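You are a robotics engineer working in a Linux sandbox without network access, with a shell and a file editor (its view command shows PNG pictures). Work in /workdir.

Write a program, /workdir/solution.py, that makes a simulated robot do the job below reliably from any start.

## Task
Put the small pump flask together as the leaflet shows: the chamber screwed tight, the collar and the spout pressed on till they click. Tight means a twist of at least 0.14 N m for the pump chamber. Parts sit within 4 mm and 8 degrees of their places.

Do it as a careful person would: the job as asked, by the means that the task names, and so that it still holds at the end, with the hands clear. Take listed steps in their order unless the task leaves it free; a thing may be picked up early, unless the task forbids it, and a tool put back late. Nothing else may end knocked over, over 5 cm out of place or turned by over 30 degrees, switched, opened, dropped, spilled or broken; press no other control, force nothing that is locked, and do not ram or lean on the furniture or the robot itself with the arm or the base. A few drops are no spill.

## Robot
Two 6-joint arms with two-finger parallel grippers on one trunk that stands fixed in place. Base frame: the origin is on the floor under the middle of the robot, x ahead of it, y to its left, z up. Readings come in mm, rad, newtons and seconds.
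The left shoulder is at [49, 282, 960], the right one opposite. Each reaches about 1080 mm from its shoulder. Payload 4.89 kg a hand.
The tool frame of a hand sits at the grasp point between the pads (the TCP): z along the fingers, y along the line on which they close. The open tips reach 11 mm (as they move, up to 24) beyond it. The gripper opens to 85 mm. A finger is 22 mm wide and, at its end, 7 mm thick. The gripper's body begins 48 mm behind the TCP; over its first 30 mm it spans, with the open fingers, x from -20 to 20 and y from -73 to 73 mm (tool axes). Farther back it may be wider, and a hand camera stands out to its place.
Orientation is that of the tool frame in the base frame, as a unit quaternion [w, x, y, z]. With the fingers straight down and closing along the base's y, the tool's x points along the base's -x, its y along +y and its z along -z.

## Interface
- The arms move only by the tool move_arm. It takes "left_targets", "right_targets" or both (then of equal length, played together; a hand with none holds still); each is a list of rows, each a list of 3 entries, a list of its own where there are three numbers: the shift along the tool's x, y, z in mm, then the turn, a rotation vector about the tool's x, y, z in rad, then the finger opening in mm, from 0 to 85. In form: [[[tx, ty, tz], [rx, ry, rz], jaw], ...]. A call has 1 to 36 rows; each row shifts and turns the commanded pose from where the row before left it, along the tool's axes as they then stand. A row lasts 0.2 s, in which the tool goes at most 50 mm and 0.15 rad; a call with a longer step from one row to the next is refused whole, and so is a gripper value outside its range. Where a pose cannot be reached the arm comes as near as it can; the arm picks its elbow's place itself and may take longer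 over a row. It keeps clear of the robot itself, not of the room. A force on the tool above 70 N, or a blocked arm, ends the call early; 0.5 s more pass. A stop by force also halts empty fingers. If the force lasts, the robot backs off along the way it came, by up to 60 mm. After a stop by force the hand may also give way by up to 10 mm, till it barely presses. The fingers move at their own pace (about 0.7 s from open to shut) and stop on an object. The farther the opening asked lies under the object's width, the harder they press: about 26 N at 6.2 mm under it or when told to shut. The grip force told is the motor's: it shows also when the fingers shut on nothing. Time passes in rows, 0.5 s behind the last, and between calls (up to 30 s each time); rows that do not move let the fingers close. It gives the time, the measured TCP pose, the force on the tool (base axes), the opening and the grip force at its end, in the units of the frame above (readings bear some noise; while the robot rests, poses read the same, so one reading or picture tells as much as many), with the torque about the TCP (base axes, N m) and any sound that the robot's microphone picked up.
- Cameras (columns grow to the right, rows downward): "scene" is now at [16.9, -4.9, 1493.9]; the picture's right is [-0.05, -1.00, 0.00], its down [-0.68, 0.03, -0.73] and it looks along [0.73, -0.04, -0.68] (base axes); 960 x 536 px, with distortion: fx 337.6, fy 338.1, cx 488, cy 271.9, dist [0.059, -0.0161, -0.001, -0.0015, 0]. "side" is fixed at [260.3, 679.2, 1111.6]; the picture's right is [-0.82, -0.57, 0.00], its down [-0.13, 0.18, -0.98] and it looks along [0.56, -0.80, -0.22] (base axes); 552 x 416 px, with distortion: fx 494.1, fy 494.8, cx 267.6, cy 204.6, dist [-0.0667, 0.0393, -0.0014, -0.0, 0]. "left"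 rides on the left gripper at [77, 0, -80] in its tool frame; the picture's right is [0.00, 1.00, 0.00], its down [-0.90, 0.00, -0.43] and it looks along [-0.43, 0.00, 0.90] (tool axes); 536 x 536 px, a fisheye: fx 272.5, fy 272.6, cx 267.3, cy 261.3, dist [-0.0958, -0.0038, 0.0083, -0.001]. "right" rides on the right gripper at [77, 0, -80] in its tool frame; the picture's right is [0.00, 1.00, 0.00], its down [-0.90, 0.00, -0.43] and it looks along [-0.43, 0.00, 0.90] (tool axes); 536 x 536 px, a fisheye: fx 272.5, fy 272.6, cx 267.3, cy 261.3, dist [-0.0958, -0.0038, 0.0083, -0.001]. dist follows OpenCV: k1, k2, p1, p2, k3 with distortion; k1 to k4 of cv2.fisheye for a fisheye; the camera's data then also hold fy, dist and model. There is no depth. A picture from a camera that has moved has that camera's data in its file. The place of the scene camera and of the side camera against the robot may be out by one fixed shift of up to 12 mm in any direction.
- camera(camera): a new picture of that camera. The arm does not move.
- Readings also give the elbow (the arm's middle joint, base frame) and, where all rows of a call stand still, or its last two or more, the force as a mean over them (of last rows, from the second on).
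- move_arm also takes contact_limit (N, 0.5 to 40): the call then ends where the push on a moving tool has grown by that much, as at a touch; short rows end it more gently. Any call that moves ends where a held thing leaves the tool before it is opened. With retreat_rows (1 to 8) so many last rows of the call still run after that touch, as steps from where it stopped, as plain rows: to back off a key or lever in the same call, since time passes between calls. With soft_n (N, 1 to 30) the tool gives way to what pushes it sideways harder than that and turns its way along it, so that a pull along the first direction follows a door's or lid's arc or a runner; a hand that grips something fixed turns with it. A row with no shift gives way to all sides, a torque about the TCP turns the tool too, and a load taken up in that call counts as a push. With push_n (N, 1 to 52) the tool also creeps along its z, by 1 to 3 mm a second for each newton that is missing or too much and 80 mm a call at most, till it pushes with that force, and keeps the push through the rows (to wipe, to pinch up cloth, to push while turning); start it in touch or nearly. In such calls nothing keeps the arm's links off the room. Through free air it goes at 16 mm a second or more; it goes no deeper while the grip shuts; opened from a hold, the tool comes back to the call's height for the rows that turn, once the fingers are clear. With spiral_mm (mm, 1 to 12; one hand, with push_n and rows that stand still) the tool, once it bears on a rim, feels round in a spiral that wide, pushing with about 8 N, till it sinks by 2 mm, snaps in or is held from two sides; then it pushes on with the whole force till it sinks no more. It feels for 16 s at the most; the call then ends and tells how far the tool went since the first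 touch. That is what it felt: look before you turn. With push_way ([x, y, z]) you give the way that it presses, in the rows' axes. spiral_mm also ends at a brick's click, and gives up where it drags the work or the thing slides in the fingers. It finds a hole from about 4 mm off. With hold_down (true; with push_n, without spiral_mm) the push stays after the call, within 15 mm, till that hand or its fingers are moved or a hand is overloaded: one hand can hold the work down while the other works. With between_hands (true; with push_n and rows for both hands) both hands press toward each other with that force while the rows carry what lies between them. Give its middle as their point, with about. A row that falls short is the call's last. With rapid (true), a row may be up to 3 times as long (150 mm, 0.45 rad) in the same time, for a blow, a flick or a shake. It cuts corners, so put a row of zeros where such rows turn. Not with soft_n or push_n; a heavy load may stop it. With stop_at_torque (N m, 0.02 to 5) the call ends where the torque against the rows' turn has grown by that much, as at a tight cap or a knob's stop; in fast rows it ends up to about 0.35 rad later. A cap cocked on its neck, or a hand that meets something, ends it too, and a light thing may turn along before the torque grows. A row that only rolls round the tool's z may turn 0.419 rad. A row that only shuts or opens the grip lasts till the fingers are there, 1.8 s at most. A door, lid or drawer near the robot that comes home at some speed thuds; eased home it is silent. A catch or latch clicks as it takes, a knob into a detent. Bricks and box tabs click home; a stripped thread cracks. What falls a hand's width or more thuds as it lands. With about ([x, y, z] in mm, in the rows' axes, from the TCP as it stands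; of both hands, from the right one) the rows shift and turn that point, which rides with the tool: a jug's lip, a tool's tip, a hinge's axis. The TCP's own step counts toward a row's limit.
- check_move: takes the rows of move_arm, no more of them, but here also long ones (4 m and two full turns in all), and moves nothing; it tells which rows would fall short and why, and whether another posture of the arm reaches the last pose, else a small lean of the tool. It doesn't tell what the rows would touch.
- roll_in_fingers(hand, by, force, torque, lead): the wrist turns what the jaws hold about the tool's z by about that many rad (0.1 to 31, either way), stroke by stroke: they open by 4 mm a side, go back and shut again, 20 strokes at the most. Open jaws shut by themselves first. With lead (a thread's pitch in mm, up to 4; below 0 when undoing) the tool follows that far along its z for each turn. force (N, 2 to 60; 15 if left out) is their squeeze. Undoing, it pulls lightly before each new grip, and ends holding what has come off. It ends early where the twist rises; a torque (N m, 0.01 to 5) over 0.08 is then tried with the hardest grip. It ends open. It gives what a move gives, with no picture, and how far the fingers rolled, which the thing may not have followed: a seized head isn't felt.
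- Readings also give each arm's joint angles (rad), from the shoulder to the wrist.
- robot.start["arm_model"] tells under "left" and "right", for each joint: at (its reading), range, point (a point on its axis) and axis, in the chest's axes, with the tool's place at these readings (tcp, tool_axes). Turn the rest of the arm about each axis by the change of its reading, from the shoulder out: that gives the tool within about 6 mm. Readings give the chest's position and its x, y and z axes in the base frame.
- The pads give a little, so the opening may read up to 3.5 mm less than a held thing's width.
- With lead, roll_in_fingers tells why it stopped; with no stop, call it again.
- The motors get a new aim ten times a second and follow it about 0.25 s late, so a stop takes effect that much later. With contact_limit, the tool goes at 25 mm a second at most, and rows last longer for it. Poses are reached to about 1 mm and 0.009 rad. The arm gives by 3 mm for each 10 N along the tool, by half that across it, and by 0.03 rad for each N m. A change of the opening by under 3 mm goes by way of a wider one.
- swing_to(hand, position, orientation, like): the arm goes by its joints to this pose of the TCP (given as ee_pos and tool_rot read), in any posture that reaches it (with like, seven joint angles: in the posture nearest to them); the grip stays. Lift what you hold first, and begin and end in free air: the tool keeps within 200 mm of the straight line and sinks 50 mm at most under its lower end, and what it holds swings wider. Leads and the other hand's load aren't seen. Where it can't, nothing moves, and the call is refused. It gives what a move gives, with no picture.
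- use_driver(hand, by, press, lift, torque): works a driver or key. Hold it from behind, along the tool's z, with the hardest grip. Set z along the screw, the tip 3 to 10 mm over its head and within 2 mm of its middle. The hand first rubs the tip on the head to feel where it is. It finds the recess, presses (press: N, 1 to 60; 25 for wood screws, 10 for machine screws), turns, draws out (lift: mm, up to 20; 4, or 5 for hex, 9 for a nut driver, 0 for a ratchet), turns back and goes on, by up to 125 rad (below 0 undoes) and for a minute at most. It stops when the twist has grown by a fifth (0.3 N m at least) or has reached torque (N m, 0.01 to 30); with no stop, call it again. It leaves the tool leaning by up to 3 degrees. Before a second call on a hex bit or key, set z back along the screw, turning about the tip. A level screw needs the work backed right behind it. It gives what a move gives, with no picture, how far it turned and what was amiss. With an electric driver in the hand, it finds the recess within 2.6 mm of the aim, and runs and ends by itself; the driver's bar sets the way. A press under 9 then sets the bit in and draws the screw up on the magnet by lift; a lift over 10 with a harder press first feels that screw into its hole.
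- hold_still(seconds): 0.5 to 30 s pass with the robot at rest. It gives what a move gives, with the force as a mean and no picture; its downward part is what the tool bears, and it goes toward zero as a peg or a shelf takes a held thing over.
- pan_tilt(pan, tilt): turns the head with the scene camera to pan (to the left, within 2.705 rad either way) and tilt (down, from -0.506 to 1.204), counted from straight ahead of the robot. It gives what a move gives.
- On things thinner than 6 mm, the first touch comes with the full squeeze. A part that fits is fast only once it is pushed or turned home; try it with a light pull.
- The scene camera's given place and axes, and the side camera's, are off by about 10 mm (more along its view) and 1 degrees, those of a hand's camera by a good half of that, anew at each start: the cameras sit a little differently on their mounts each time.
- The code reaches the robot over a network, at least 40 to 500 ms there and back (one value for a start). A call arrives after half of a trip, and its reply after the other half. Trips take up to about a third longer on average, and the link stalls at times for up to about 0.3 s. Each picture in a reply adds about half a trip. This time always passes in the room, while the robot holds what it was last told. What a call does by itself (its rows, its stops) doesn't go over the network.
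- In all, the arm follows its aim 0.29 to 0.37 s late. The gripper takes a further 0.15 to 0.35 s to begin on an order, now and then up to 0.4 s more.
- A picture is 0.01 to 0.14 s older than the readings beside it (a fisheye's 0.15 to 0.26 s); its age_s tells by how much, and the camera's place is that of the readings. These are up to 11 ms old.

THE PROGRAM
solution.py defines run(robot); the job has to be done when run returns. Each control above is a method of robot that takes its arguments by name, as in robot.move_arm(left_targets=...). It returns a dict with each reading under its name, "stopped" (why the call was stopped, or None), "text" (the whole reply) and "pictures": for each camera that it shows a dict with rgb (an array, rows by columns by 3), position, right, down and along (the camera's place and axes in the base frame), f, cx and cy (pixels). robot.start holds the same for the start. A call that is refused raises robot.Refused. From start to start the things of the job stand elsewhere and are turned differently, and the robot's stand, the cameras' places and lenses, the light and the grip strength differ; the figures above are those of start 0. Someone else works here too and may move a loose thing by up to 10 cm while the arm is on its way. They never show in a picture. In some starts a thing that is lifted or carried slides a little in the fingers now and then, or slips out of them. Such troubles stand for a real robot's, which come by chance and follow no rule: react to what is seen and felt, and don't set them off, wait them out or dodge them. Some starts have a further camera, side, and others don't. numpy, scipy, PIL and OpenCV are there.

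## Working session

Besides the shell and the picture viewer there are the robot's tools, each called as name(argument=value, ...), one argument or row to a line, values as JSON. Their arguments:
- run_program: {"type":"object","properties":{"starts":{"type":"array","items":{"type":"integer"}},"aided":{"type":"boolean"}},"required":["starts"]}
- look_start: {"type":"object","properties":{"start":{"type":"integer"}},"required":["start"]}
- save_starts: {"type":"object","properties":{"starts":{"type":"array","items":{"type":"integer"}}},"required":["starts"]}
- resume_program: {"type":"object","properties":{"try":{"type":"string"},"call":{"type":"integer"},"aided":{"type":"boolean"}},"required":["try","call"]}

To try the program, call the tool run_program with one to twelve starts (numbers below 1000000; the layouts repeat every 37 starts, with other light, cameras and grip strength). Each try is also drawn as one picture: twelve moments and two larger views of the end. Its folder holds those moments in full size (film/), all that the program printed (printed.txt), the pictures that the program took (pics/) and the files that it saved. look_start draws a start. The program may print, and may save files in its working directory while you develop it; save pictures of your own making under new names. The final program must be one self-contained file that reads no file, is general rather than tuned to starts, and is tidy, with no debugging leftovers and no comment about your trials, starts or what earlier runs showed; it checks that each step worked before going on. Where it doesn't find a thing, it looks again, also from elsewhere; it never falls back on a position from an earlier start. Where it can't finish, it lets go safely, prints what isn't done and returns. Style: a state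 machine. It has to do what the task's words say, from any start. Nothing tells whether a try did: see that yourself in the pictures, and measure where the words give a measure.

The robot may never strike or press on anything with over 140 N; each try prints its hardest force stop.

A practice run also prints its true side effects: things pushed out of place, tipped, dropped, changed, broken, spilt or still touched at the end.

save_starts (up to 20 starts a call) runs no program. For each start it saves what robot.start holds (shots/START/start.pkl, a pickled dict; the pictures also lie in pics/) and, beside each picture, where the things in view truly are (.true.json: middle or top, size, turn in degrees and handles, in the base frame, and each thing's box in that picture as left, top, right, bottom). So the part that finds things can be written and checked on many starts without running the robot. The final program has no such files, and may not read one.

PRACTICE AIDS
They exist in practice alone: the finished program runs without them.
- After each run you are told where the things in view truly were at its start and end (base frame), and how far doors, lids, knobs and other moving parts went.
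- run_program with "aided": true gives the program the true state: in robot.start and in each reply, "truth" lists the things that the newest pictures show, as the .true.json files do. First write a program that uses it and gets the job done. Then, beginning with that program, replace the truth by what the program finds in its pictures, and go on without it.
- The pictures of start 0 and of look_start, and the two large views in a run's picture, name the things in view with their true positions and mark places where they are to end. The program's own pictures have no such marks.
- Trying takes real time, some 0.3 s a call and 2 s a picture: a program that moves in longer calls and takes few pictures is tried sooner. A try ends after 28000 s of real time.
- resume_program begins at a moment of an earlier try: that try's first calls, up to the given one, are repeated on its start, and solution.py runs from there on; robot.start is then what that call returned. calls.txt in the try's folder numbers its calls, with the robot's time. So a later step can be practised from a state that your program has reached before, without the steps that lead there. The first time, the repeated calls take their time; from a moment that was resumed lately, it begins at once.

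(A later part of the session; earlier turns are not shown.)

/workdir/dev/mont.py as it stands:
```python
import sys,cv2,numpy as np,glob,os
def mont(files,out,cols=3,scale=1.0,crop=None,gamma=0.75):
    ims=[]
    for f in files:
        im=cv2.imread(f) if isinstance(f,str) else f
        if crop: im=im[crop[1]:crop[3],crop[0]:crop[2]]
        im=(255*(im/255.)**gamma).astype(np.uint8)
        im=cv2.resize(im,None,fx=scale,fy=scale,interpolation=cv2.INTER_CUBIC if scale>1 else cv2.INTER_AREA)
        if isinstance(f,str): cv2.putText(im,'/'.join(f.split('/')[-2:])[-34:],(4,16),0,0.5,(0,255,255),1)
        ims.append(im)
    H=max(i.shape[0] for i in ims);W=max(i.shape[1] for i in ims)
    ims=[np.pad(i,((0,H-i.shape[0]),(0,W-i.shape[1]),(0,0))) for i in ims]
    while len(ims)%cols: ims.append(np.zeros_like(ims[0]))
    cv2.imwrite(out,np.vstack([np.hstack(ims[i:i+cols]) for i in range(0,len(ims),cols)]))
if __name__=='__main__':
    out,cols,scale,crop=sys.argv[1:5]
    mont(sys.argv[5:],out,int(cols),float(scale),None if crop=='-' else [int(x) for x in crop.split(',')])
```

View /workdir/v/s0.png

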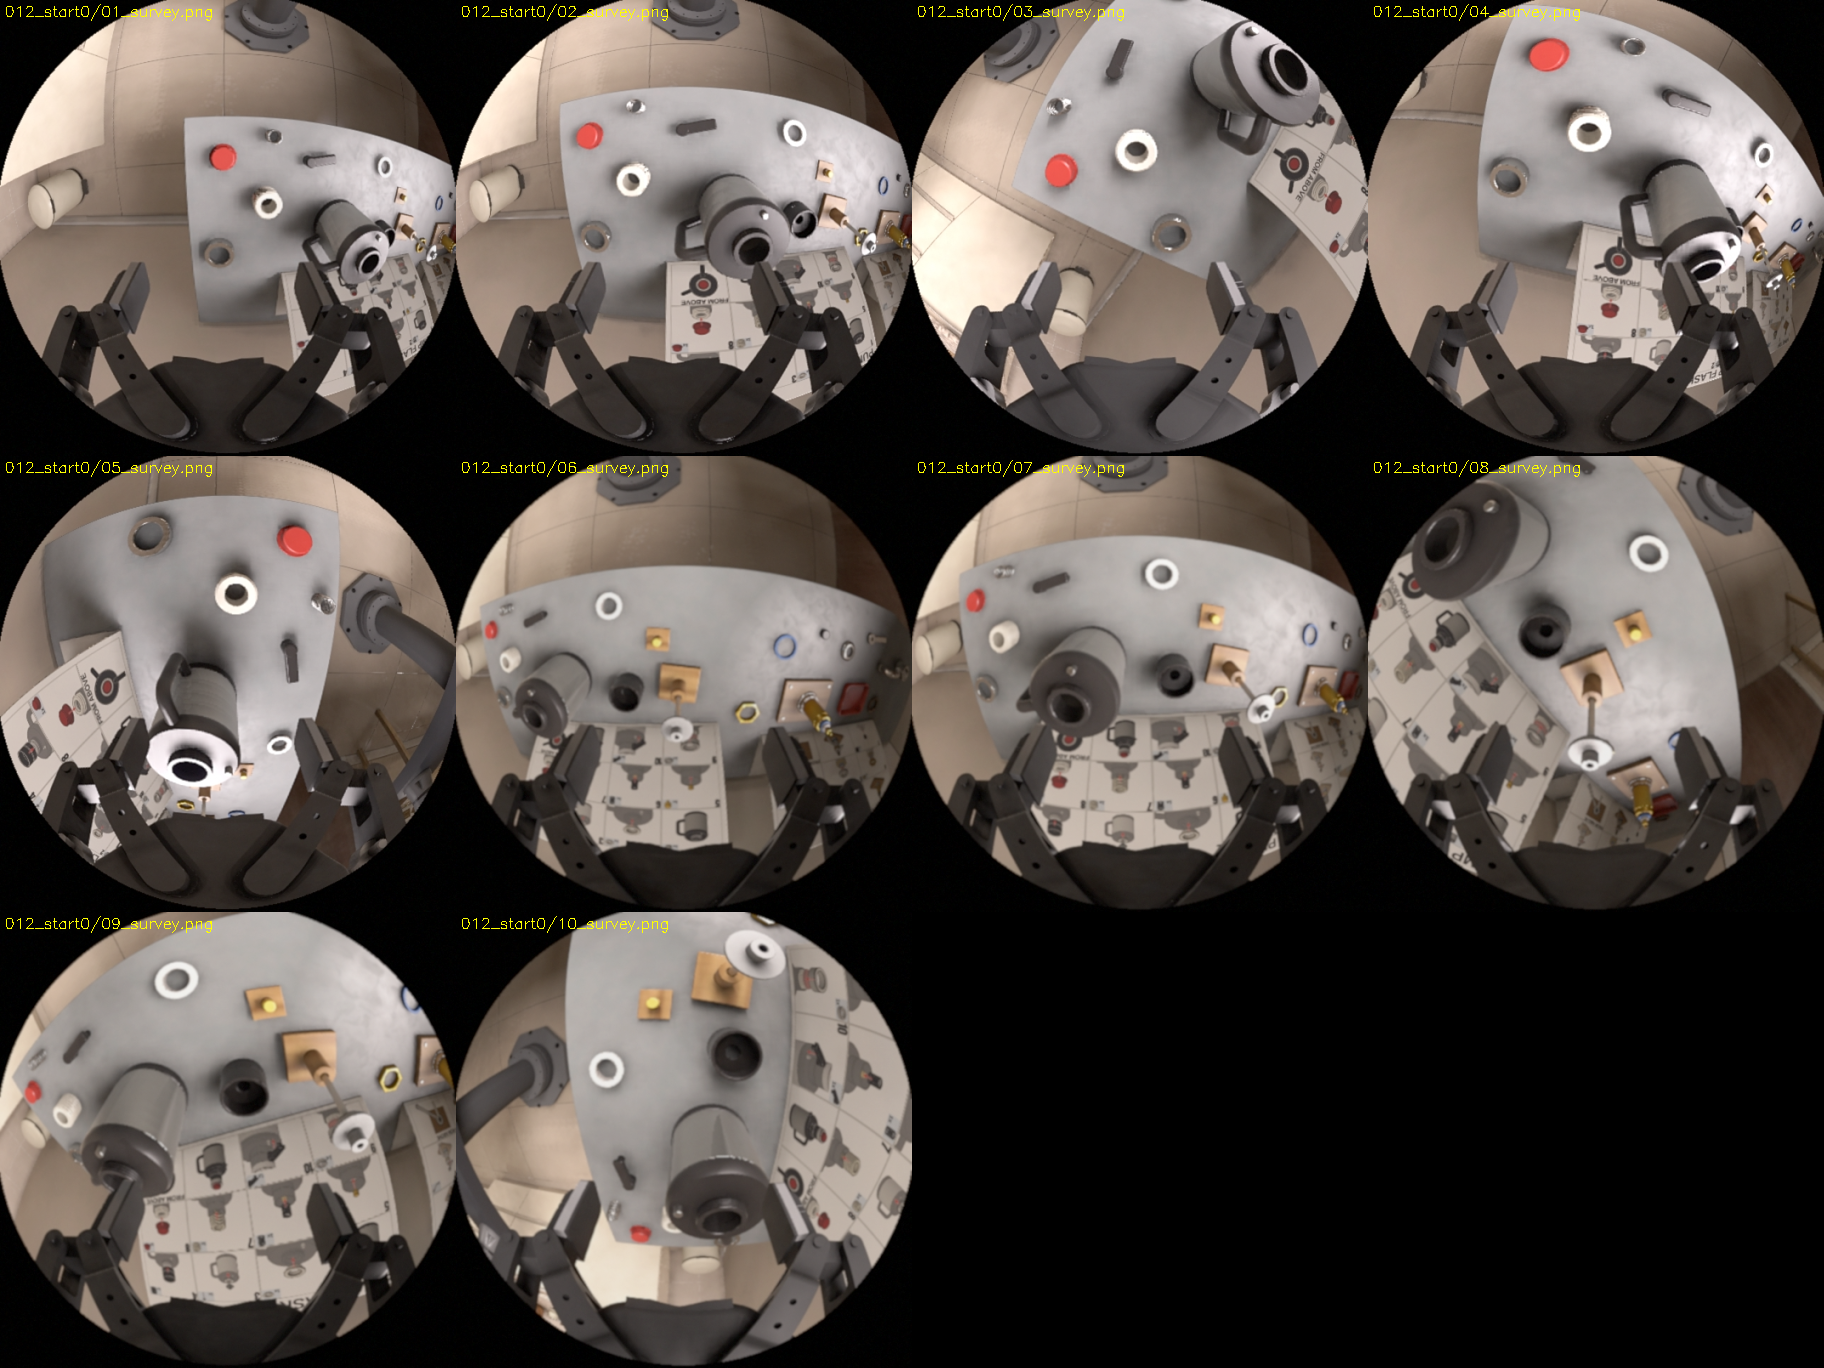

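```bash
cd /workdir; python3 dev/mont.py v/s1.png 6 0.6 0,0,536,400 runs/012_start*/02_survey.png runs/012_start*/07_survey.png; python3 dev/mont.py v/s2.png 5 0.72 0,40,536,440 runs/006_start0/0[1-9]*.png runs/006_start0/1*.png runs/010_start0/0[1-6]*.png;  python3 dev/mont.py v/s3.png 5 0.72 0,40,536,440 runs/010_start0/0[7-9]*.png runs/010_start0/[12]*.png runs/011_start0/0[2-7]*.png
```

```text
(no output)
```

View /workdir/v/s1.png

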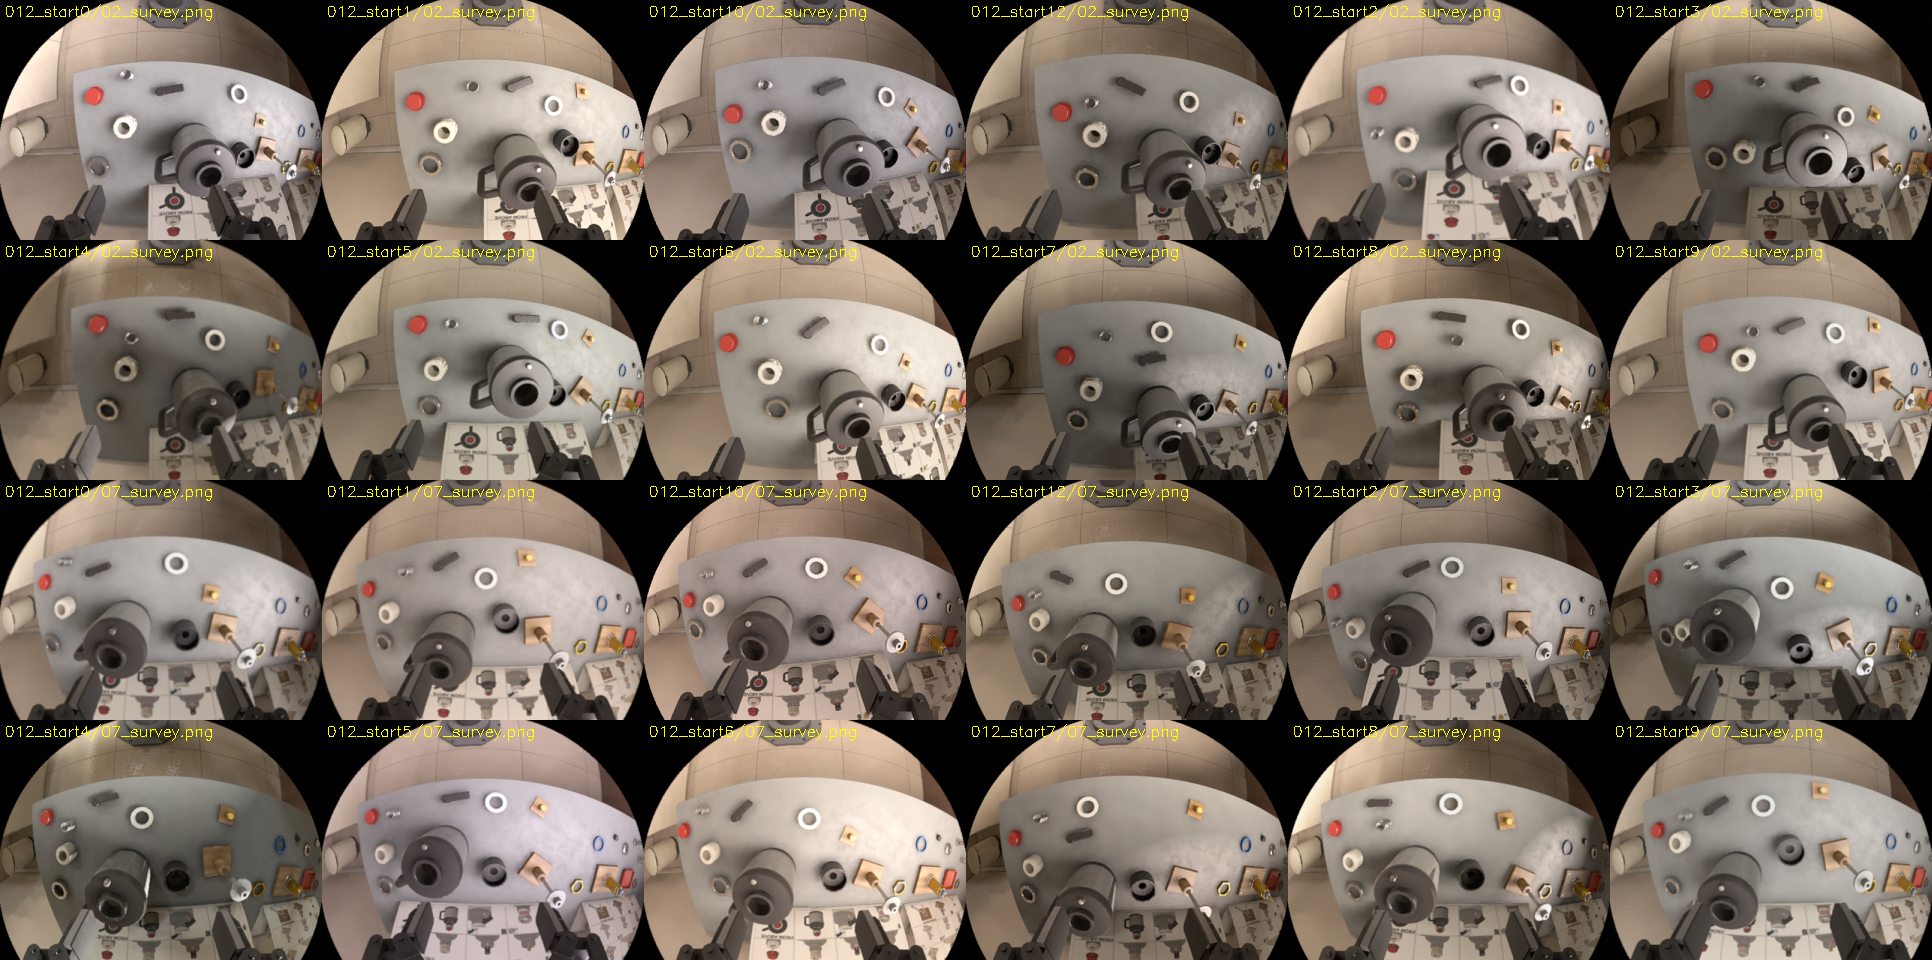

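View /workdir/v/s2.png

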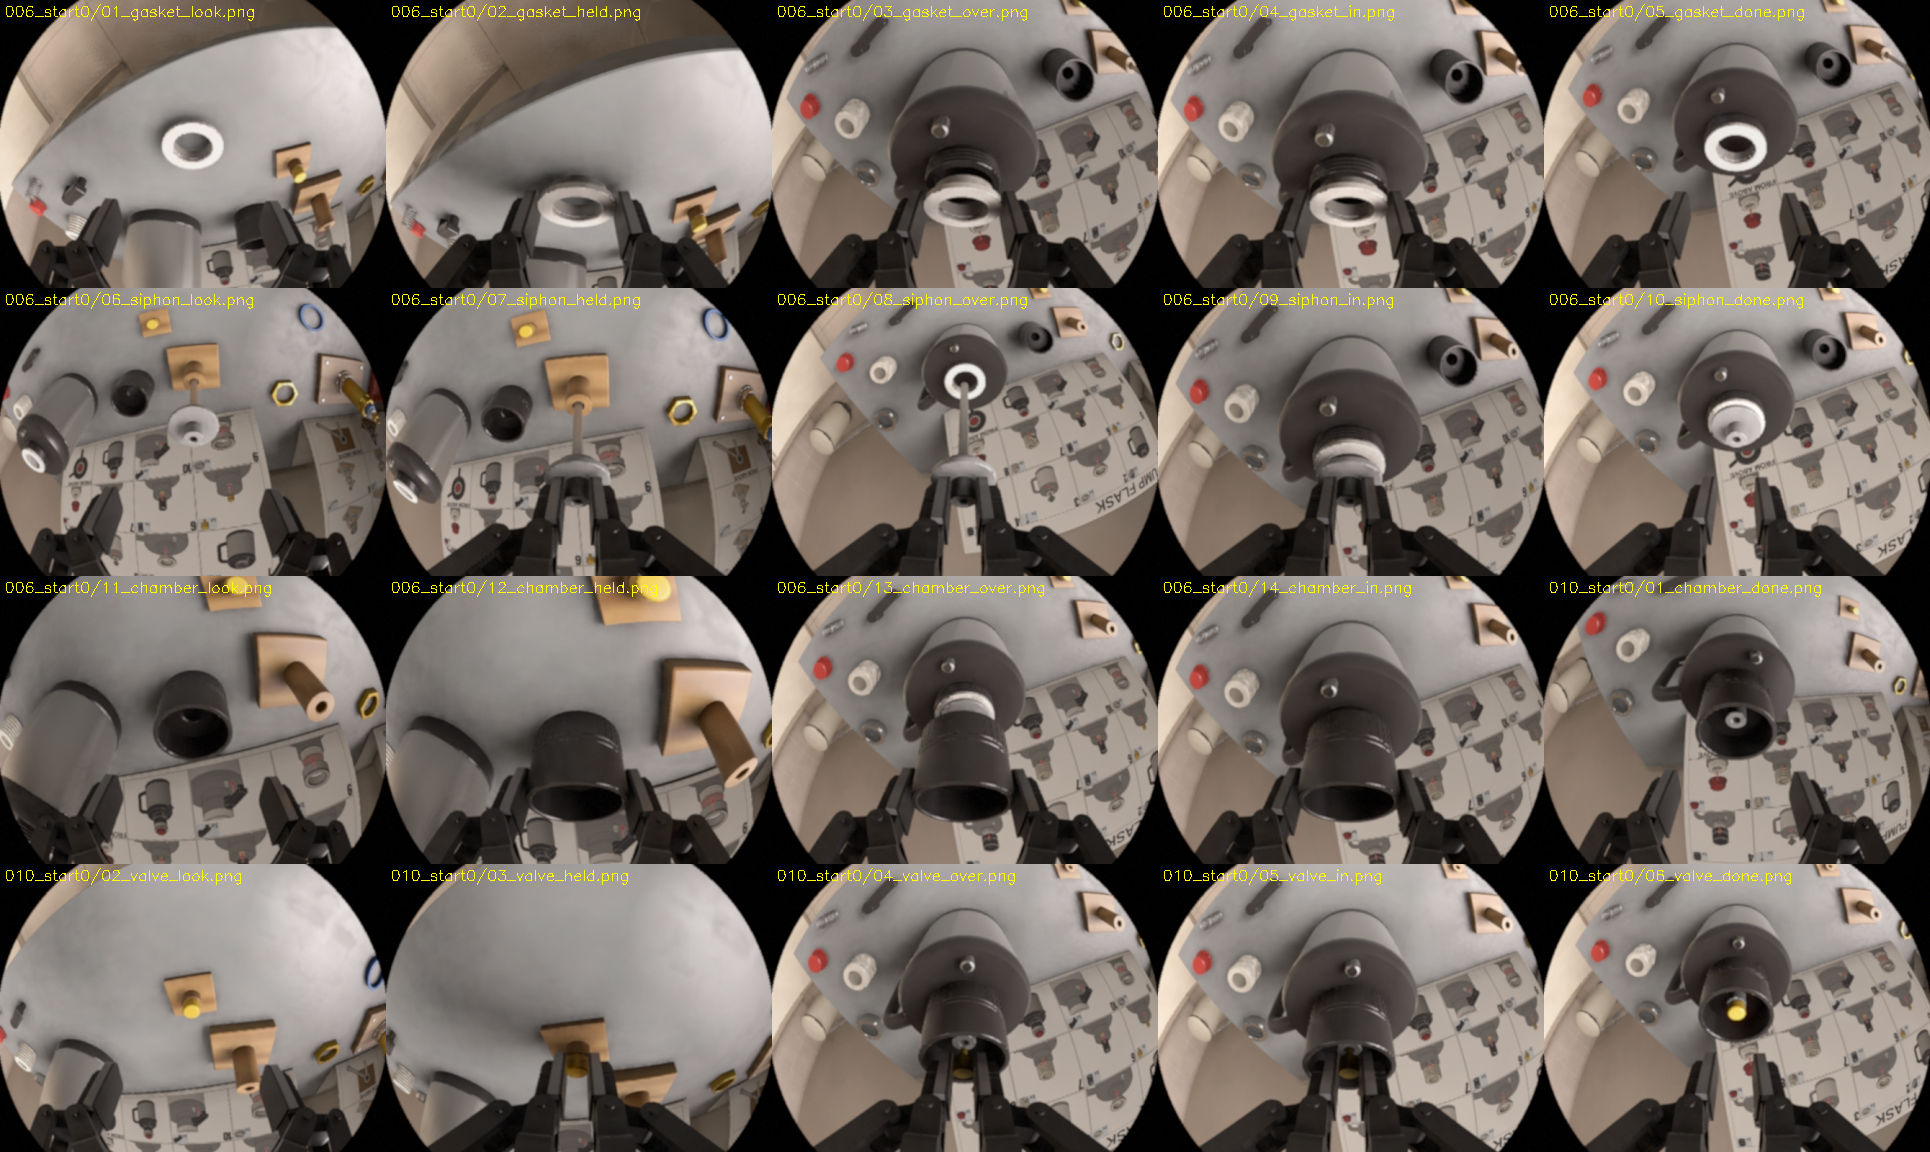

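View /workdir/v/s3.png

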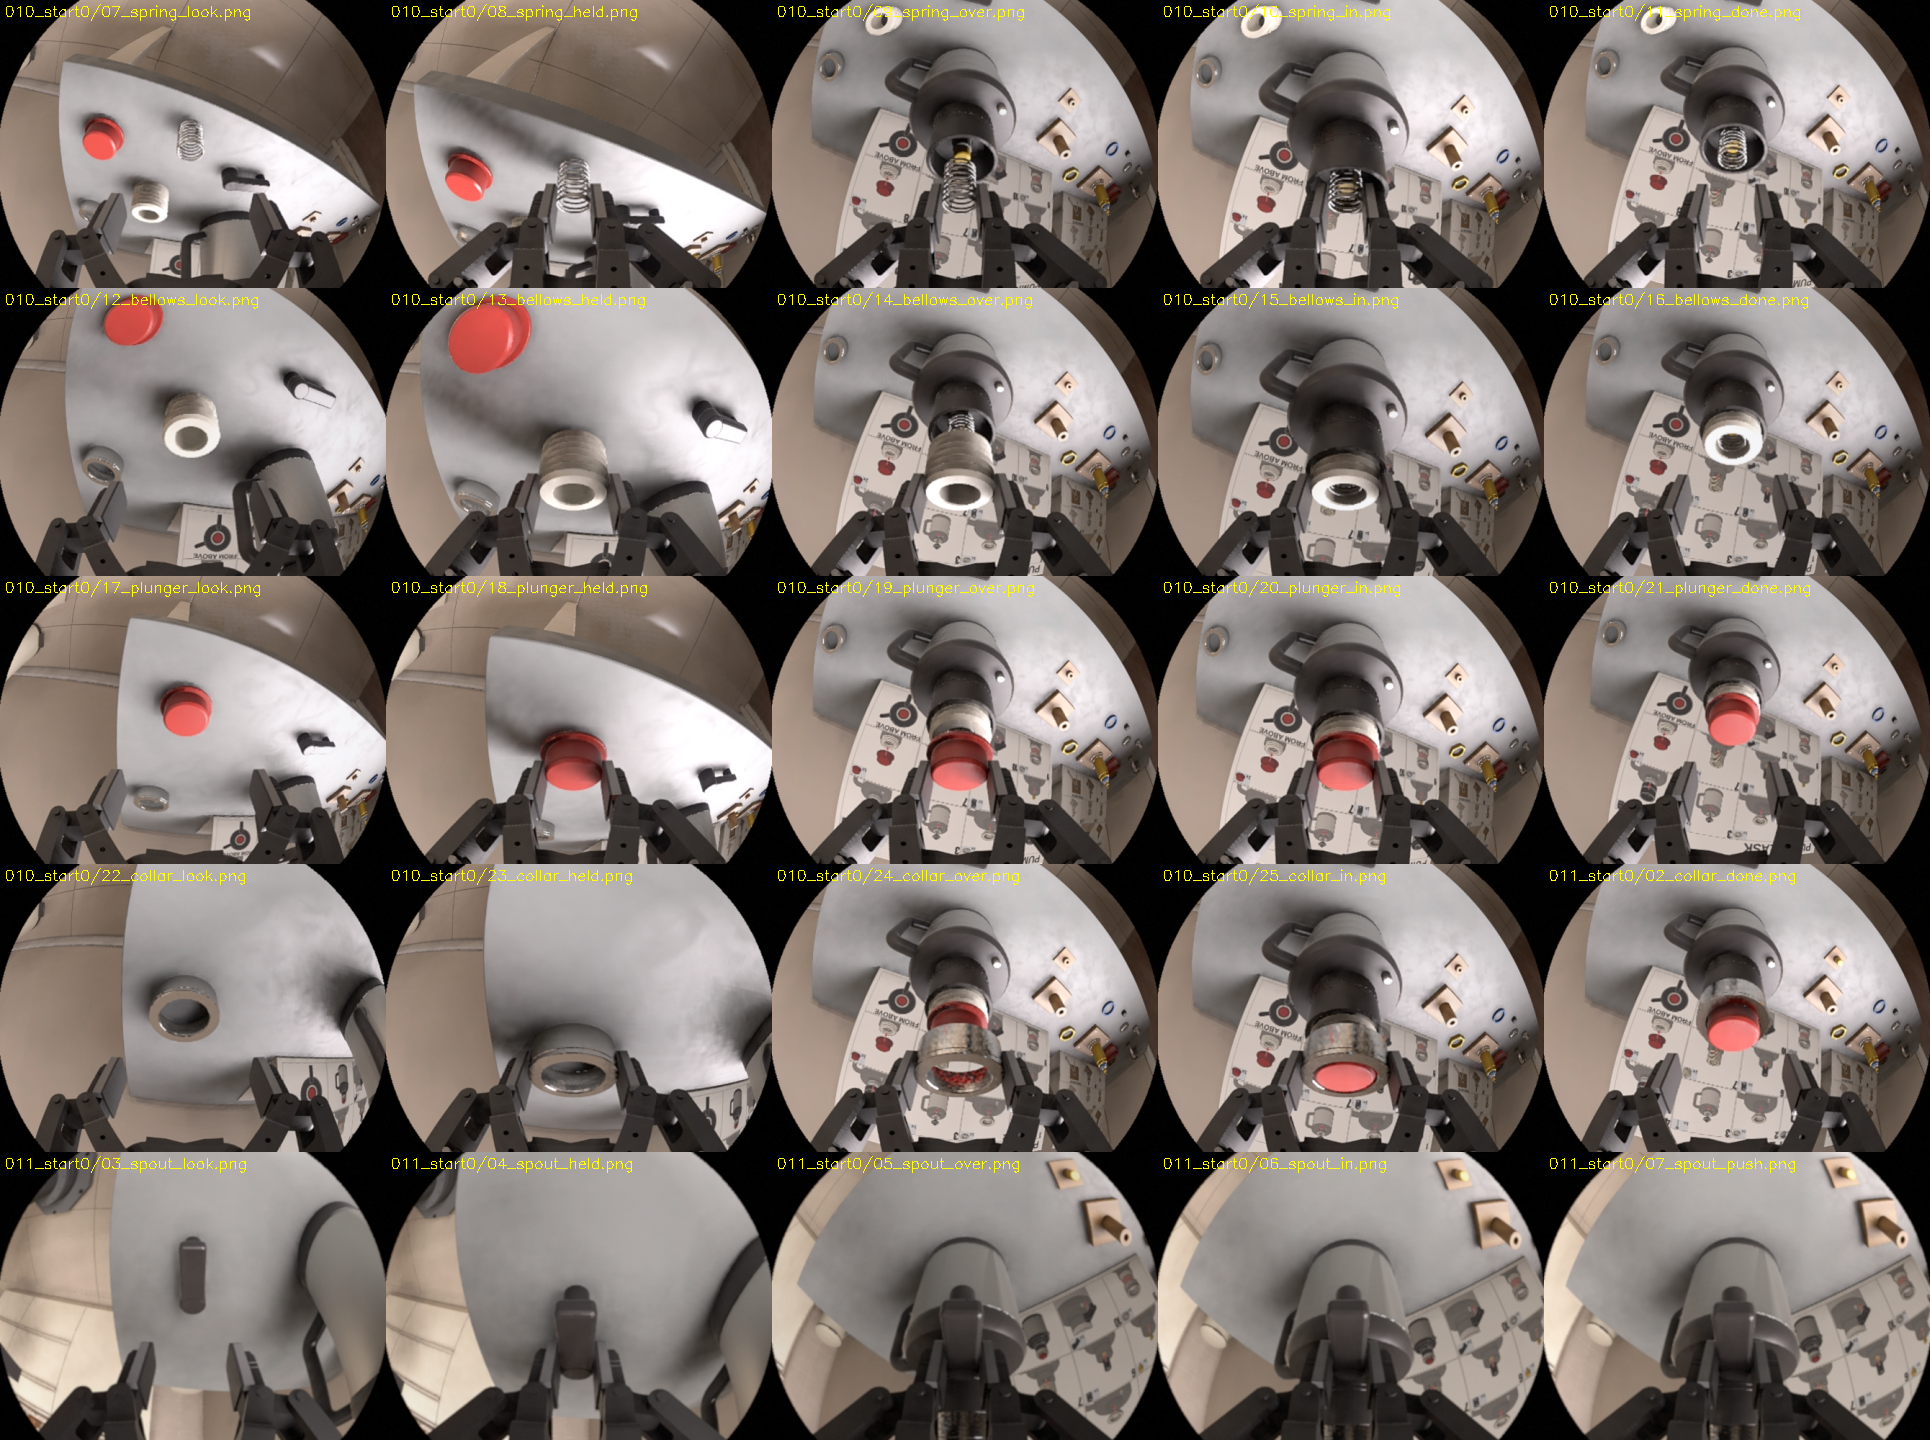

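```bash
cd /workdir; cat > dev/e1.py <<'EOF'
import sys, glob, pickle, math
import numpy as np, cv2
from scipy.spatial.transform import Rotation as Rot
from scipy.optimize import least_squares
np.set_printoptions(precision=2, suppress=True, linewidth=200)
def load(f): return pickle.load(open(f,'rb'))
for s in (0,1,2):
  for f in sorted(glob.glob(f'runs/012_start{s}/*_survey.pkl')):
    p=load(f); h=p['hand']; r=p['readings']; q=r[h+'_tool_rot']; R=Rot.from_quat([*q[1:],q[0]]); t=np.array(r[h+'_ee_pos'])
    C=np.array([p['right'],p['down'],p['along']]).T
    d=np.array(p['position'])-t-R.apply([77,0,-80])
    print(s,h,t,'bias',d,'axes',(R.inv().as_matrix()@C)[:,2]*100,(R.inv().as_matrix()@C)[:,0]*100,p['f'],p['fy'],p['cx'],p['cy'])
print(p['dist'],p['position'],p['right'],q,p['truth']['flask'],p['truth'].keys())
EOF
python3 dev/e1.py
```

```text
0 right [ 740.5 -218.8 1050.8] bias [ 0.38  0.04 -0.41] axes [-43.36   0.16  90.11] [ -0.03 100.    -0.18] 272.5 272.6 267.3 261.3
0 right [ 790.1  -69.8 1020.7] bias [ 0.14  0.19 -0.25] axes [-43.31   0.21  90.13] [  0.15 100.    -0.16] 272.5 272.6 267.3 261.3
0 right [ 810.5 -170.7  960.9] bias [-0.26  0.36  0.26] axes [-43.14   0.26  90.22] [  0.12 100.    -0.23] 272.5 272.6 267.3 261.3
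0 right [ 800.6 -140.3  960.8] bias [-0.03  0.31 -0.31] axes [-43.32   0.12  90.13] [ 0.05 99.99 -0.11] 272.5 272.6 267.3 261.3
0 right [811.  -99.4 960.6] bias [-0.11  0.5  -0.08] axes [-43.02  -0.16  90.27] [ -0.03 100.     0.17] 272.5 272.6 267.3 261.3
0 left [ 742.2  248.  1050.5] bias [ 1.58  0.01 -0.51] axes [-43.41  -0.    90.09] [  0.13 100.     0.06] 272.5 272.6 267.3 261.3
0 left [ 791.    89.4 1018.6] bias [ 1.14 -0.04 -0.55] axes [-43.31  -0.05  90.12] [ -0.09 100.    -0.  ] 272.5 272.6 267.3 261.3
0 left [810.1 170.1 960.9] bias [ 0.93 -0.35  0.24] axes [-43.23  -0.16  90.17] [ -0.03 100.     0.18] 272.5 272.6 267.3 261.3
0 left [799.6 150.  959.7] bias [ 1.62 -0.07 -0.12] axes [-43.25   0.07  90.16] [ 0.05 99.99 -0.05] 272.5 272.6 267.3 261.3
0 left [809.8 109.6 960.3] bias [ 1.67 -0.22 -0.11] axes [-42.97   0.1   90.29] [ -0.03 100.    -0.12] 272.5 272.6 267.3 261.3
1 right [ 740.  -219.5 1048.8] bias [ 0.74 -0.66 -0.85] axes [-43.07   0.13  90.25] [  0.04 100.    -0.14] 272.5 272.6 267.3 261.3
1 right [ 788.9  -69.  1019.3] bias [ 0.9  -0.66  0.  ] axes [-43.01   0.08  90.28] [  0.03 100.    -0.07] 272.5 272.6 267.3 261.3
1 right [ 810.5 -170.6  959.8] bias [ 0.51 -0.29 -0.31] axes [-43.17   0.14  90.2 ] [  0.25 100.    -0.04] 272.5 272.6 267.3 261.3
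1 right [ 800.5 -139.6  960.7] bias [ 0.63 -0.44  0.19] axes [-42.94   0.16  90.31] [  0.05 100.    -0.15] 272.5 272.6 267.3 261.3
1 right [ 810.4 -101.   960.8] bias [0.17 0.11 0.03] axes [-42.95  -0.14  90.3 ] [  0.03 100.     0.17] 272.5 272.6 267.3 261.3
1 left [ 740.5  249.8 1051. ] bias [-0.82 -0.79 -0.61] axes [-43.28  -0.05  90.15] [  0.18 100.     0.15] 272.5 272.6 267.3 261.3
1 left [ 790.1   89.6 1018.1] bias [-0.8  -0.99  0.4 ] axes [-43.02  -0.06  90.27] [  0.22 100.     0.17] 272.5 272.6 267.3 261.3
1 left [809.4 169.2 959.4] bias [-0.99 -0.91  0.39] axes [-43.06  -0.07  90.25] [-0.09 99.99  0.03] 272.5 272.6 267.3 261.3
1 left [799.3 149.5 959.4] bias [-0.52 -1.12  0.28] axes [-42.93  -0.18  90.31] [-0.02 99.99  0.19] 272.5 272.6 267.3 261.3
1 left [809.7 109.9 960.2] bias [-0.6  -1.33 -0.17] axes [-42.89   0.05  90.33] [  0.11 100.    -0.  ] 272.5 272.6 267.3 261.3
2 right [ 740.3 -219.9 1050.7] bias [ 0.14 -0.4  -0.75] axes [-43.13  -0.2   90.22] [ -0.16 100.     0.14] 272.5 272.6 267.3 261.3
2 right [ 790.2  -69.4 1019.9] bias [ 0.    0.14 -0.3 ] axes [-43.07  -0.13  90.25] [ -0.11 100.     0.08] 272.5 272.6 267.3 261.3
2 right [ 809.8 -171.   960.1] bias [-0.22 -0.25 -0.14] axes [-43.35   0.02  90.12] [  0.12 100.     0.04] 272.5 272.6 267.3 261.3
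2 right [ 799.9 -140.9  960. ] bias [-0.12 -0.11 -0.18] axes [-43.14  -0.17  90.21] [ -0.19 100.     0.11] 272.5 272.6 267.3 261.3
2 right [ 810.5 -100.2  960.5] bias [-0.63 -0.29 -0.05] axes [-42.82  -0.24  90.36] [ -0.24 100.     0.14] 272.5 272.6 267.3 261.3
2 left [ 738.4  249.6 1049.6] bias [-0.56  0.51 -0.25] axes [-43.19  -0.21  90.19] [  0.02 100.     0.25] 272.5 272.6 267.3 261.3
2 left [ 789.2   90.3 1019.3] bias [-1.   0.7  0. ] axes [-43.15  -0.19  90.21] [ -0.12 100.     0.16] 272.5 272.6 267.3 261.3
2 left [809.4 169.9 960.1] bias [-1.17  0.65 -0.16] axes [-43.07  -0.23  90.25] [ -0.01 100.     0.24] 272.5 272.6 267.3 261.3
2 left [799.7 149.3 959.9] bias [-0.96  0.26  0.39] axes [-43.07  -0.16  90.24] [ -0.05 100.     0.15] 272.5 272.6 267.3 261.3
2 left [809.5 109.  960.7] bias [-1.03  0.78 -0.71] axes [-43.14  -0.17  90.21] [ -0.2  100.     0.09] 272.5 272.6 267.3 261.3
[-0.1  -0.    0.01 -0.  ] [ 808.8  193.7 1032.7] [ 1. -0. -0.] [0.031, 0.707, 0.706, -0.033] {'name': 'small pump flask', 'centre': [819.0, -9.0, 817.0], 'size': [149.0, 112.0, 154.0], 'yaw': -79.0, 'tilt': 0, 'foot_top_z': [740.0, 894.0]} dict_keys(['flask', 'gasket', 'siphon', 'valve', 'spring', 'bellows', 'plunger', 'chamber', 'collar', 'spout', 'holder', 'seal', 'nut', 'leaflet'])
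```

```bash
cd /workdir; cat > dev/v1.py <<'EOF'
import sys, glob, pickle, math
import numpy as np, cv2
from scipy.spatial.transform import Rotation as Rot
from scipy.optimize import least_squares
np.set_printoptions(precision=2, suppress=True, linewidth=200)
def load(f): return pickle.load(open(f,'rb'))
class View:
    def __init__(s, pic, mount=np.zeros(6)):
        s.pic = pic; s.rgb = pic['rgb']
        s.img = cv2.GaussianBlur(pic['rgb'].astype(np.float32), (0, 0), 0.6)
        s.axes0 = Rot.from_matrix(np.array([pic['right'], pic['down'], pic['along']]).T).as_matrix()
        s.pos0 = np.array(pic['position'], float); s.set(mount)
    def set(s, m):
        s.pos = s.pos0 + s.axes0 @ m[:3]; s.axes = s.axes0 @ Rot.from_rotvec(np.asarray(m[3:6]) / 200).as_matrix(); s.zoom = 1 + (m[6] / 200 if len(m) > 6 else 0)
    def project(s, P):
        q = (np.asarray(P, float) - s.pos) @ s.axes; c = s.pic; k = c['dist']
        r = np.hypot(q[..., 0], q[..., 1]) + 1e-9; t = np.arctan2(r, q[..., 2]); t2 = t * t
        g = s.zoom * t * (1 + t2 * (k[0] + t2 * (k[1] + t2 * (k[2] + t2 * k[3])))) / r
        return np.stack([c['cx'] + c['f'] * q[..., 0] * g, c['cy'] + c['fy'] * q[..., 1] * g], -1)
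    def sample(s, px):
        px = px.astype(np.float32); sh = px.shape[:-1]; px = px.reshape(-1, sh[-1], 2)
        return cv2.remap(s.img, px[..., 0], px[..., 1], cv2.INTER_CUBIC).reshape(*sh, 3)
    def strength(s, px, n):
        return np.linalg.norm(s.sample(px + 0.6 * n) - s.sample(px - 0.6 * n), axis=-1)
def circle(c, r, z, n=48):
    a = np.arange(n) * 2 * np.pi / n
    return np.stack([c[0] + r * np.cos(a), c[1] + r * np.sin(a), np.full(n, z)], -1), np.stack([-np.sin(a), np.cos(a), 0 * a], -1)
def normals(v, P, T):
    px = v.project(P); t = v.project(P + T * 0.1) - px; t /= np.linalg.norm(t, axis=-1, keepdims=True) + 1e-9
    return px, t[..., ::-1] * [1, -1]
def axis_of(t):
    a = math.radians(t['yaw']); return np.array([t['centre'][0] - 18.5 * math.cos(a), t['centre'][1] - 18.5 * math.sin(a)])
def free(px):
    return (np.hypot(px[..., 0] - 267, px[..., 1] - 265) < 255) & (px[..., 1] < np.where(abs(px[..., 0] - 267) < 70, 380, 300))
def edges(v, px, n, reach):
    o = np.arange(-reach - 0.25, reach + 0.26, 0.25)
    S = v.strength(px[:, None] + o[:, None] * n[:, None], n[:, None])
    a, b, c = S[:, :-2], S[:, 1:-1], S[:, 2:]
    peak = (b >= a) & (b > c)
    val = peak * b * np.exp(-0.5 * (o[1:-1] / (0.7 * reach)) ** 2)
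    i = val.argmax(1); j = np.arange(len(px)); a, b, c = a[j, i], b[j, i], c[j, i]
    off = o[1:-1][i] + 0.125 * (a - c) / np.minimum(a - 2 * b + c, -1e-6)
    return np.where(val[j, i] > 0, off, 0), (val[j, i] > 0) * b / (b + 12)
EOF
cat > dev/e2.py <<'EOF'
from v1 import *
RINGS = {'gasket': [(24, 754), (14.5, 754)], 'bellows': [(24, 780), (13.5, 780)], 'plunger': [(19.5, 764)], 'valve': [(7, 766)], 'collar': [(28.5, 762), (21, 762)], 'chamber': [(29, 789)], 'siphon': [(21, 886)], 'flask': [(18.5, 894), (23, 894)]}
def model(n, c):
    L = [circle(c, r, z) for r, z in RINGS[n]]; return np.vstack([l[0] for l in L]), np.vstack([l[1] for l in L])
out = {}
for s in (0,1,2,3,4,5,6,7,8,9,10,12):
  for h, ids in (('right', range(1, 6)), ('left', range(6, 11))):
    V = [View(load(f'runs/012_start{s}/{i:02d}_survey.pkl')) for i in ids]
    tr = V[-1].pic['truth']; C = {n: axis_of(tr[n]) if n == 'flask' else np.array(tr[n]['centre'][:2]) for n in RINGS}
    obs = []
    for v in V:
        for n in RINGS:
            P, T = model(n, C[n]); px, nn = normals(v, P, T); d = P.mean(0) - v.pos
            if not free(px).all() or -d[2] / np.linalg.norm(d) < 0.75: continue
            g = np.arange(-14, 14.1, 1.); sh = np.stack(np.meshgrid(g, g), -1).reshape(-1, 1, 2)
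            S = v.strength(px + sh, nn); S = (S / (S + 30)).mean(1)
            obs.append((v, n, P, T, px.mean(0) + sh[S.argmax(), 0]))
    def res(m):
        for v in V: v.set(m)
        return np.concatenate([v.project(P).mean(0) - c for v, n, P, T, c in obs] + [m / 8])
    m = least_squares(res, np.zeros(6), loss='cauchy').x; r0 = res(m)[:-6]
    for reach in (2.5, 1.5, 1.5):
        res(m); E = []
        for v, n, P, T, c in obs:
            px, nn = normals(v, P, T); off, w = edges(v, px, nn, reach); E.append((v, P, nn, (px * nn).sum(1) + off, w))
        def res2(m):
            for v in V: v.set(m)
            return np.concatenate([w * ((v.project(P) * nn).sum(1) - t) for v, P, nn, t, w in E] + [m / 8])
        m = least_squares(res2, m, loss='cauchy', f_scale=0.5).x
    print(s, h, len(obs), m, 'med', np.median(abs(r0)).round(2), np.median(abs(res2(m))).round(2))
    out[s, h] = m
pickle.dump(out, open('dev/mounts012.pkl', 'wb'))
print([float(x) for x in V[0].pic['right']], [float(x) for x in V[0].pic['dist']])
EOF
time python3 dev/e2.py
```

```text
0 right 18 [ 6.08  5.87 -9.61  4.77 -1.47 -0.06] med 0.42 0.32
0 left 18 [-1.26  4.1   4.75  3.23  1.27 -1.2 ] med 0.81 0.27
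1 right 19 [ 2.7   0.62 -2.17  1.19 -0.53 -0.89] med 0.51 0.37
1 left 18 [-1.28  3.59  0.57 -0.22 -0.79  1.32] med 0.62 0.34
2 right 17 [5.4  6.69 4.49 0.61 1.61 1.54] med 0.31 0.33
2 left 18 [-1.06 -4.58 -7.58  0.78  1.12  2.01] med 0.53 0.38
3 right 18 [ 4.01 -1.69 -7.55  1.82 -2.65 -2.18] med 0.41 0.31
3 left 16 [-2.94  0.84  6.35  0.36 -1.19 -0.31] med 0.44 0.27
4 right 17 [ 4.89  2.6   0.55 -0.77  0.52 -1.39] med 0.22 0.31
4 left 19 [ 3.33  1.65  7.4   1.82  0.97 -0.26] med 0.53 0.26
5 right 17 [ 5.62  4.51 -9.34 -1.3   1.53 -2.31] med 0.45 0.3
5 left 18 [ -2.65   2.44 -10.4   -1.3    1.39   0.22] med 0.42 0.29
6 right 17 [ 5.34 -4.87  4.65 -1.03 -1.81  0.95] med 0.49 0.28
6 left 17 [ 1.79  1.58 -0.68  1.03  2.4   0.56] med 0.53 0.3
7 right 19 [ 0.48 -3.57 -3.61  0.89  0.51  0.36] med 0.27 0.25
7 left 15 [-0.42  1.87  6.56 -0.54  1.28 -1.71] med 0.25 0.25
8 right 18 [ 0.29  5.66 -1.82  3.3  -1.21 -0.16] med 0.46 0.32
8 left 16 [-3.71 -1.26  3.08  0.    2.8  -1.32] med 0.51 0.32
9 right 18 [-0.73  3.4  -1.11 -0.5  -1.55  0.16] med 0.43 0.3
9 left 18 [ 0.38  4.54 10.62 -2.01  0.02  0.67] med 0.41 0.22
10 right 18 [-0.63 -1.87  7.25 -0.68  0.4  -0.33] med 0.27 0.34
10 left 16 [ 3.78  6.47 -1.08 -0.52 -1.04  0.6 ] med 0.52 0.37
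12 right 16 [ 2.77  2.37 14.61  0.01  1.48 -1.39] med 0.4 0.38
12 left 17 [  4.61  -4.86 -11.18  -2.02  -0.77   0.56] med 0.59 0.4
[0.0014, 1.0, 0.0009] [-0.0958, -0.0038, 0.0083, -0.001]
real	0m21.211s
user	0m21.095s
sys	0m0.224s
```

```bash
cd /workdir; cat > dev/e3.py <<'EOF'
from v1 import *
M = pickle.load(open('dev/mounts012.pkl', 'rb'))
Z = {'gasket': (30, 736, 760), 'bellows': (30, 736, 786), 'plunger': (30, 736, 770), 'valve': (30, 736, 772), 'collar': (34, 736, 768), 'chamber': (34, 736, 795), 'siphon': (30, 870, 906), 'spring': (20, 736, 780)}
if sys.argv[1] == 'flask': Z = {'flask': (62, 840, 900), 'flask ': (62, 734, 770)}
V = []
for (s, h), m in M.items():
    for i in (range(1, 6) if h == 'right' else range(6, 11)): V.append(View(load(f'runs/012_start{s}/{i:02d}_survey.pkl'), m))
tiles = []
for n, (R, z0, z1) in Z.items():
    rs = np.arange(0.5, R, 0.5); zs = np.arange(z1, z0, -0.5); acc = np.zeros((3, len(zs), len(rs))); cnt = 0
    for v in V:
        t = v.pic['truth'][n.strip()]; c = axis_of(t) if 'flask' in n else np.array(t['centre'][:2])
        d = np.array([*c, z1]) - v.pos
        if not free(v.project(circle(c, R - 6, z1 - 6)[0])).all() or np.linalg.norm(d) > 330: continue
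        a0 = math.atan2(-d[1], -d[0]); cnt += 1
        for k, angs in enumerate((np.linspace(-1.2, 1.2, 9), np.pi + np.linspace(-1.2, 1.2, 9), np.array([-1.45, 1.45, -1.5, 1.5]))):
            a = a0 + angs
            P = np.stack(np.broadcast_arrays(c[0] + rs[None, :, None] * np.cos(a), c[1] + rs[None, :, None] * np.sin(a), zs[:, None, None]), -1).reshape(len(zs), -1, 3)
            T = np.tile(np.stack([-np.sin(a), np.cos(a), 0 * a], -1), (len(rs), 1))
            px, nn = normals(v, P, T); S = v.strength(px, nn).reshape(len(zs), len(rs), -1)
            acc[k] += (S / (S + 40)).mean(-1)
    acc /= cnt; row = []
    for k in range(3):
        im = cv2.applyColorMap((255 * np.clip(acc[k] / acc.max(), 0, 1)).astype(np.uint8), cv2.COLORMAP_TURBO); im = cv2.resize(im, None, fx=3 if R < 50 else 4, fy=3 if R < 50 else 4, interpolation=cv2.INTER_CUBIC); q = 6 if R < 50 else 8
        for r in range(5, R, 5): cv2.line(im, (int((r - 0.25) * q), 0), (int((r - 0.25) * q), 8), (255, 255, 255)); cv2.putText(im, str(r), (int(r * q) - 9, 18), 0, 0.3, (255, 255, 255))
        for z in range(z0 + 1, z1):
            if z % 5 == 0: y = int((z1 - z + 0.25) * q); cv2.line(im, (0, y), (8, y), (255, 255, 255)); cv2.putText(im, str(z), (9, y + 3), 0, 0.3, (255, 255, 255))
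        cv2.putText(im, n + ' ' + ['near', 'far', 'side'][k] + str(cnt), (30, im.shape[0] - 5), 0, 0.4, (255, 255, 255)); row.append(im)
    tiles.append(np.hstack(row))
from mont import mont
mont(tiles, 'v/prof.png', 3 if len(tiles) > 2 else 1, 1.0, None, 1.0)
EOF
time python3 dev/e3.py parts; cp v/prof.png v/prof1.png; python3 dev/e3.py flask
```

```text
real	0m18.269s
user	0m17.386s
sys	0m1.021s
/workdir/dev/e3.py:22: RuntimeWarning: invalid value encountered in divide
  acc /= cnt; row = []
/workdir/dev/e3.py:24: RuntimeWarning: invalid value encountered in cast
  im = cv2.applyColorMap((255 * np.clip(acc[k] / acc.max(), 0, 1)).astype(np.uint8), cv2.COLORMAP_TURBO); im = cv2.resize(im, None, fx=3 if R < 50 else 4, fy=3 if R < 50 else 4, interpolation=cv2.INTER_CUBIC); q = 6 if R < 50 else 8
```

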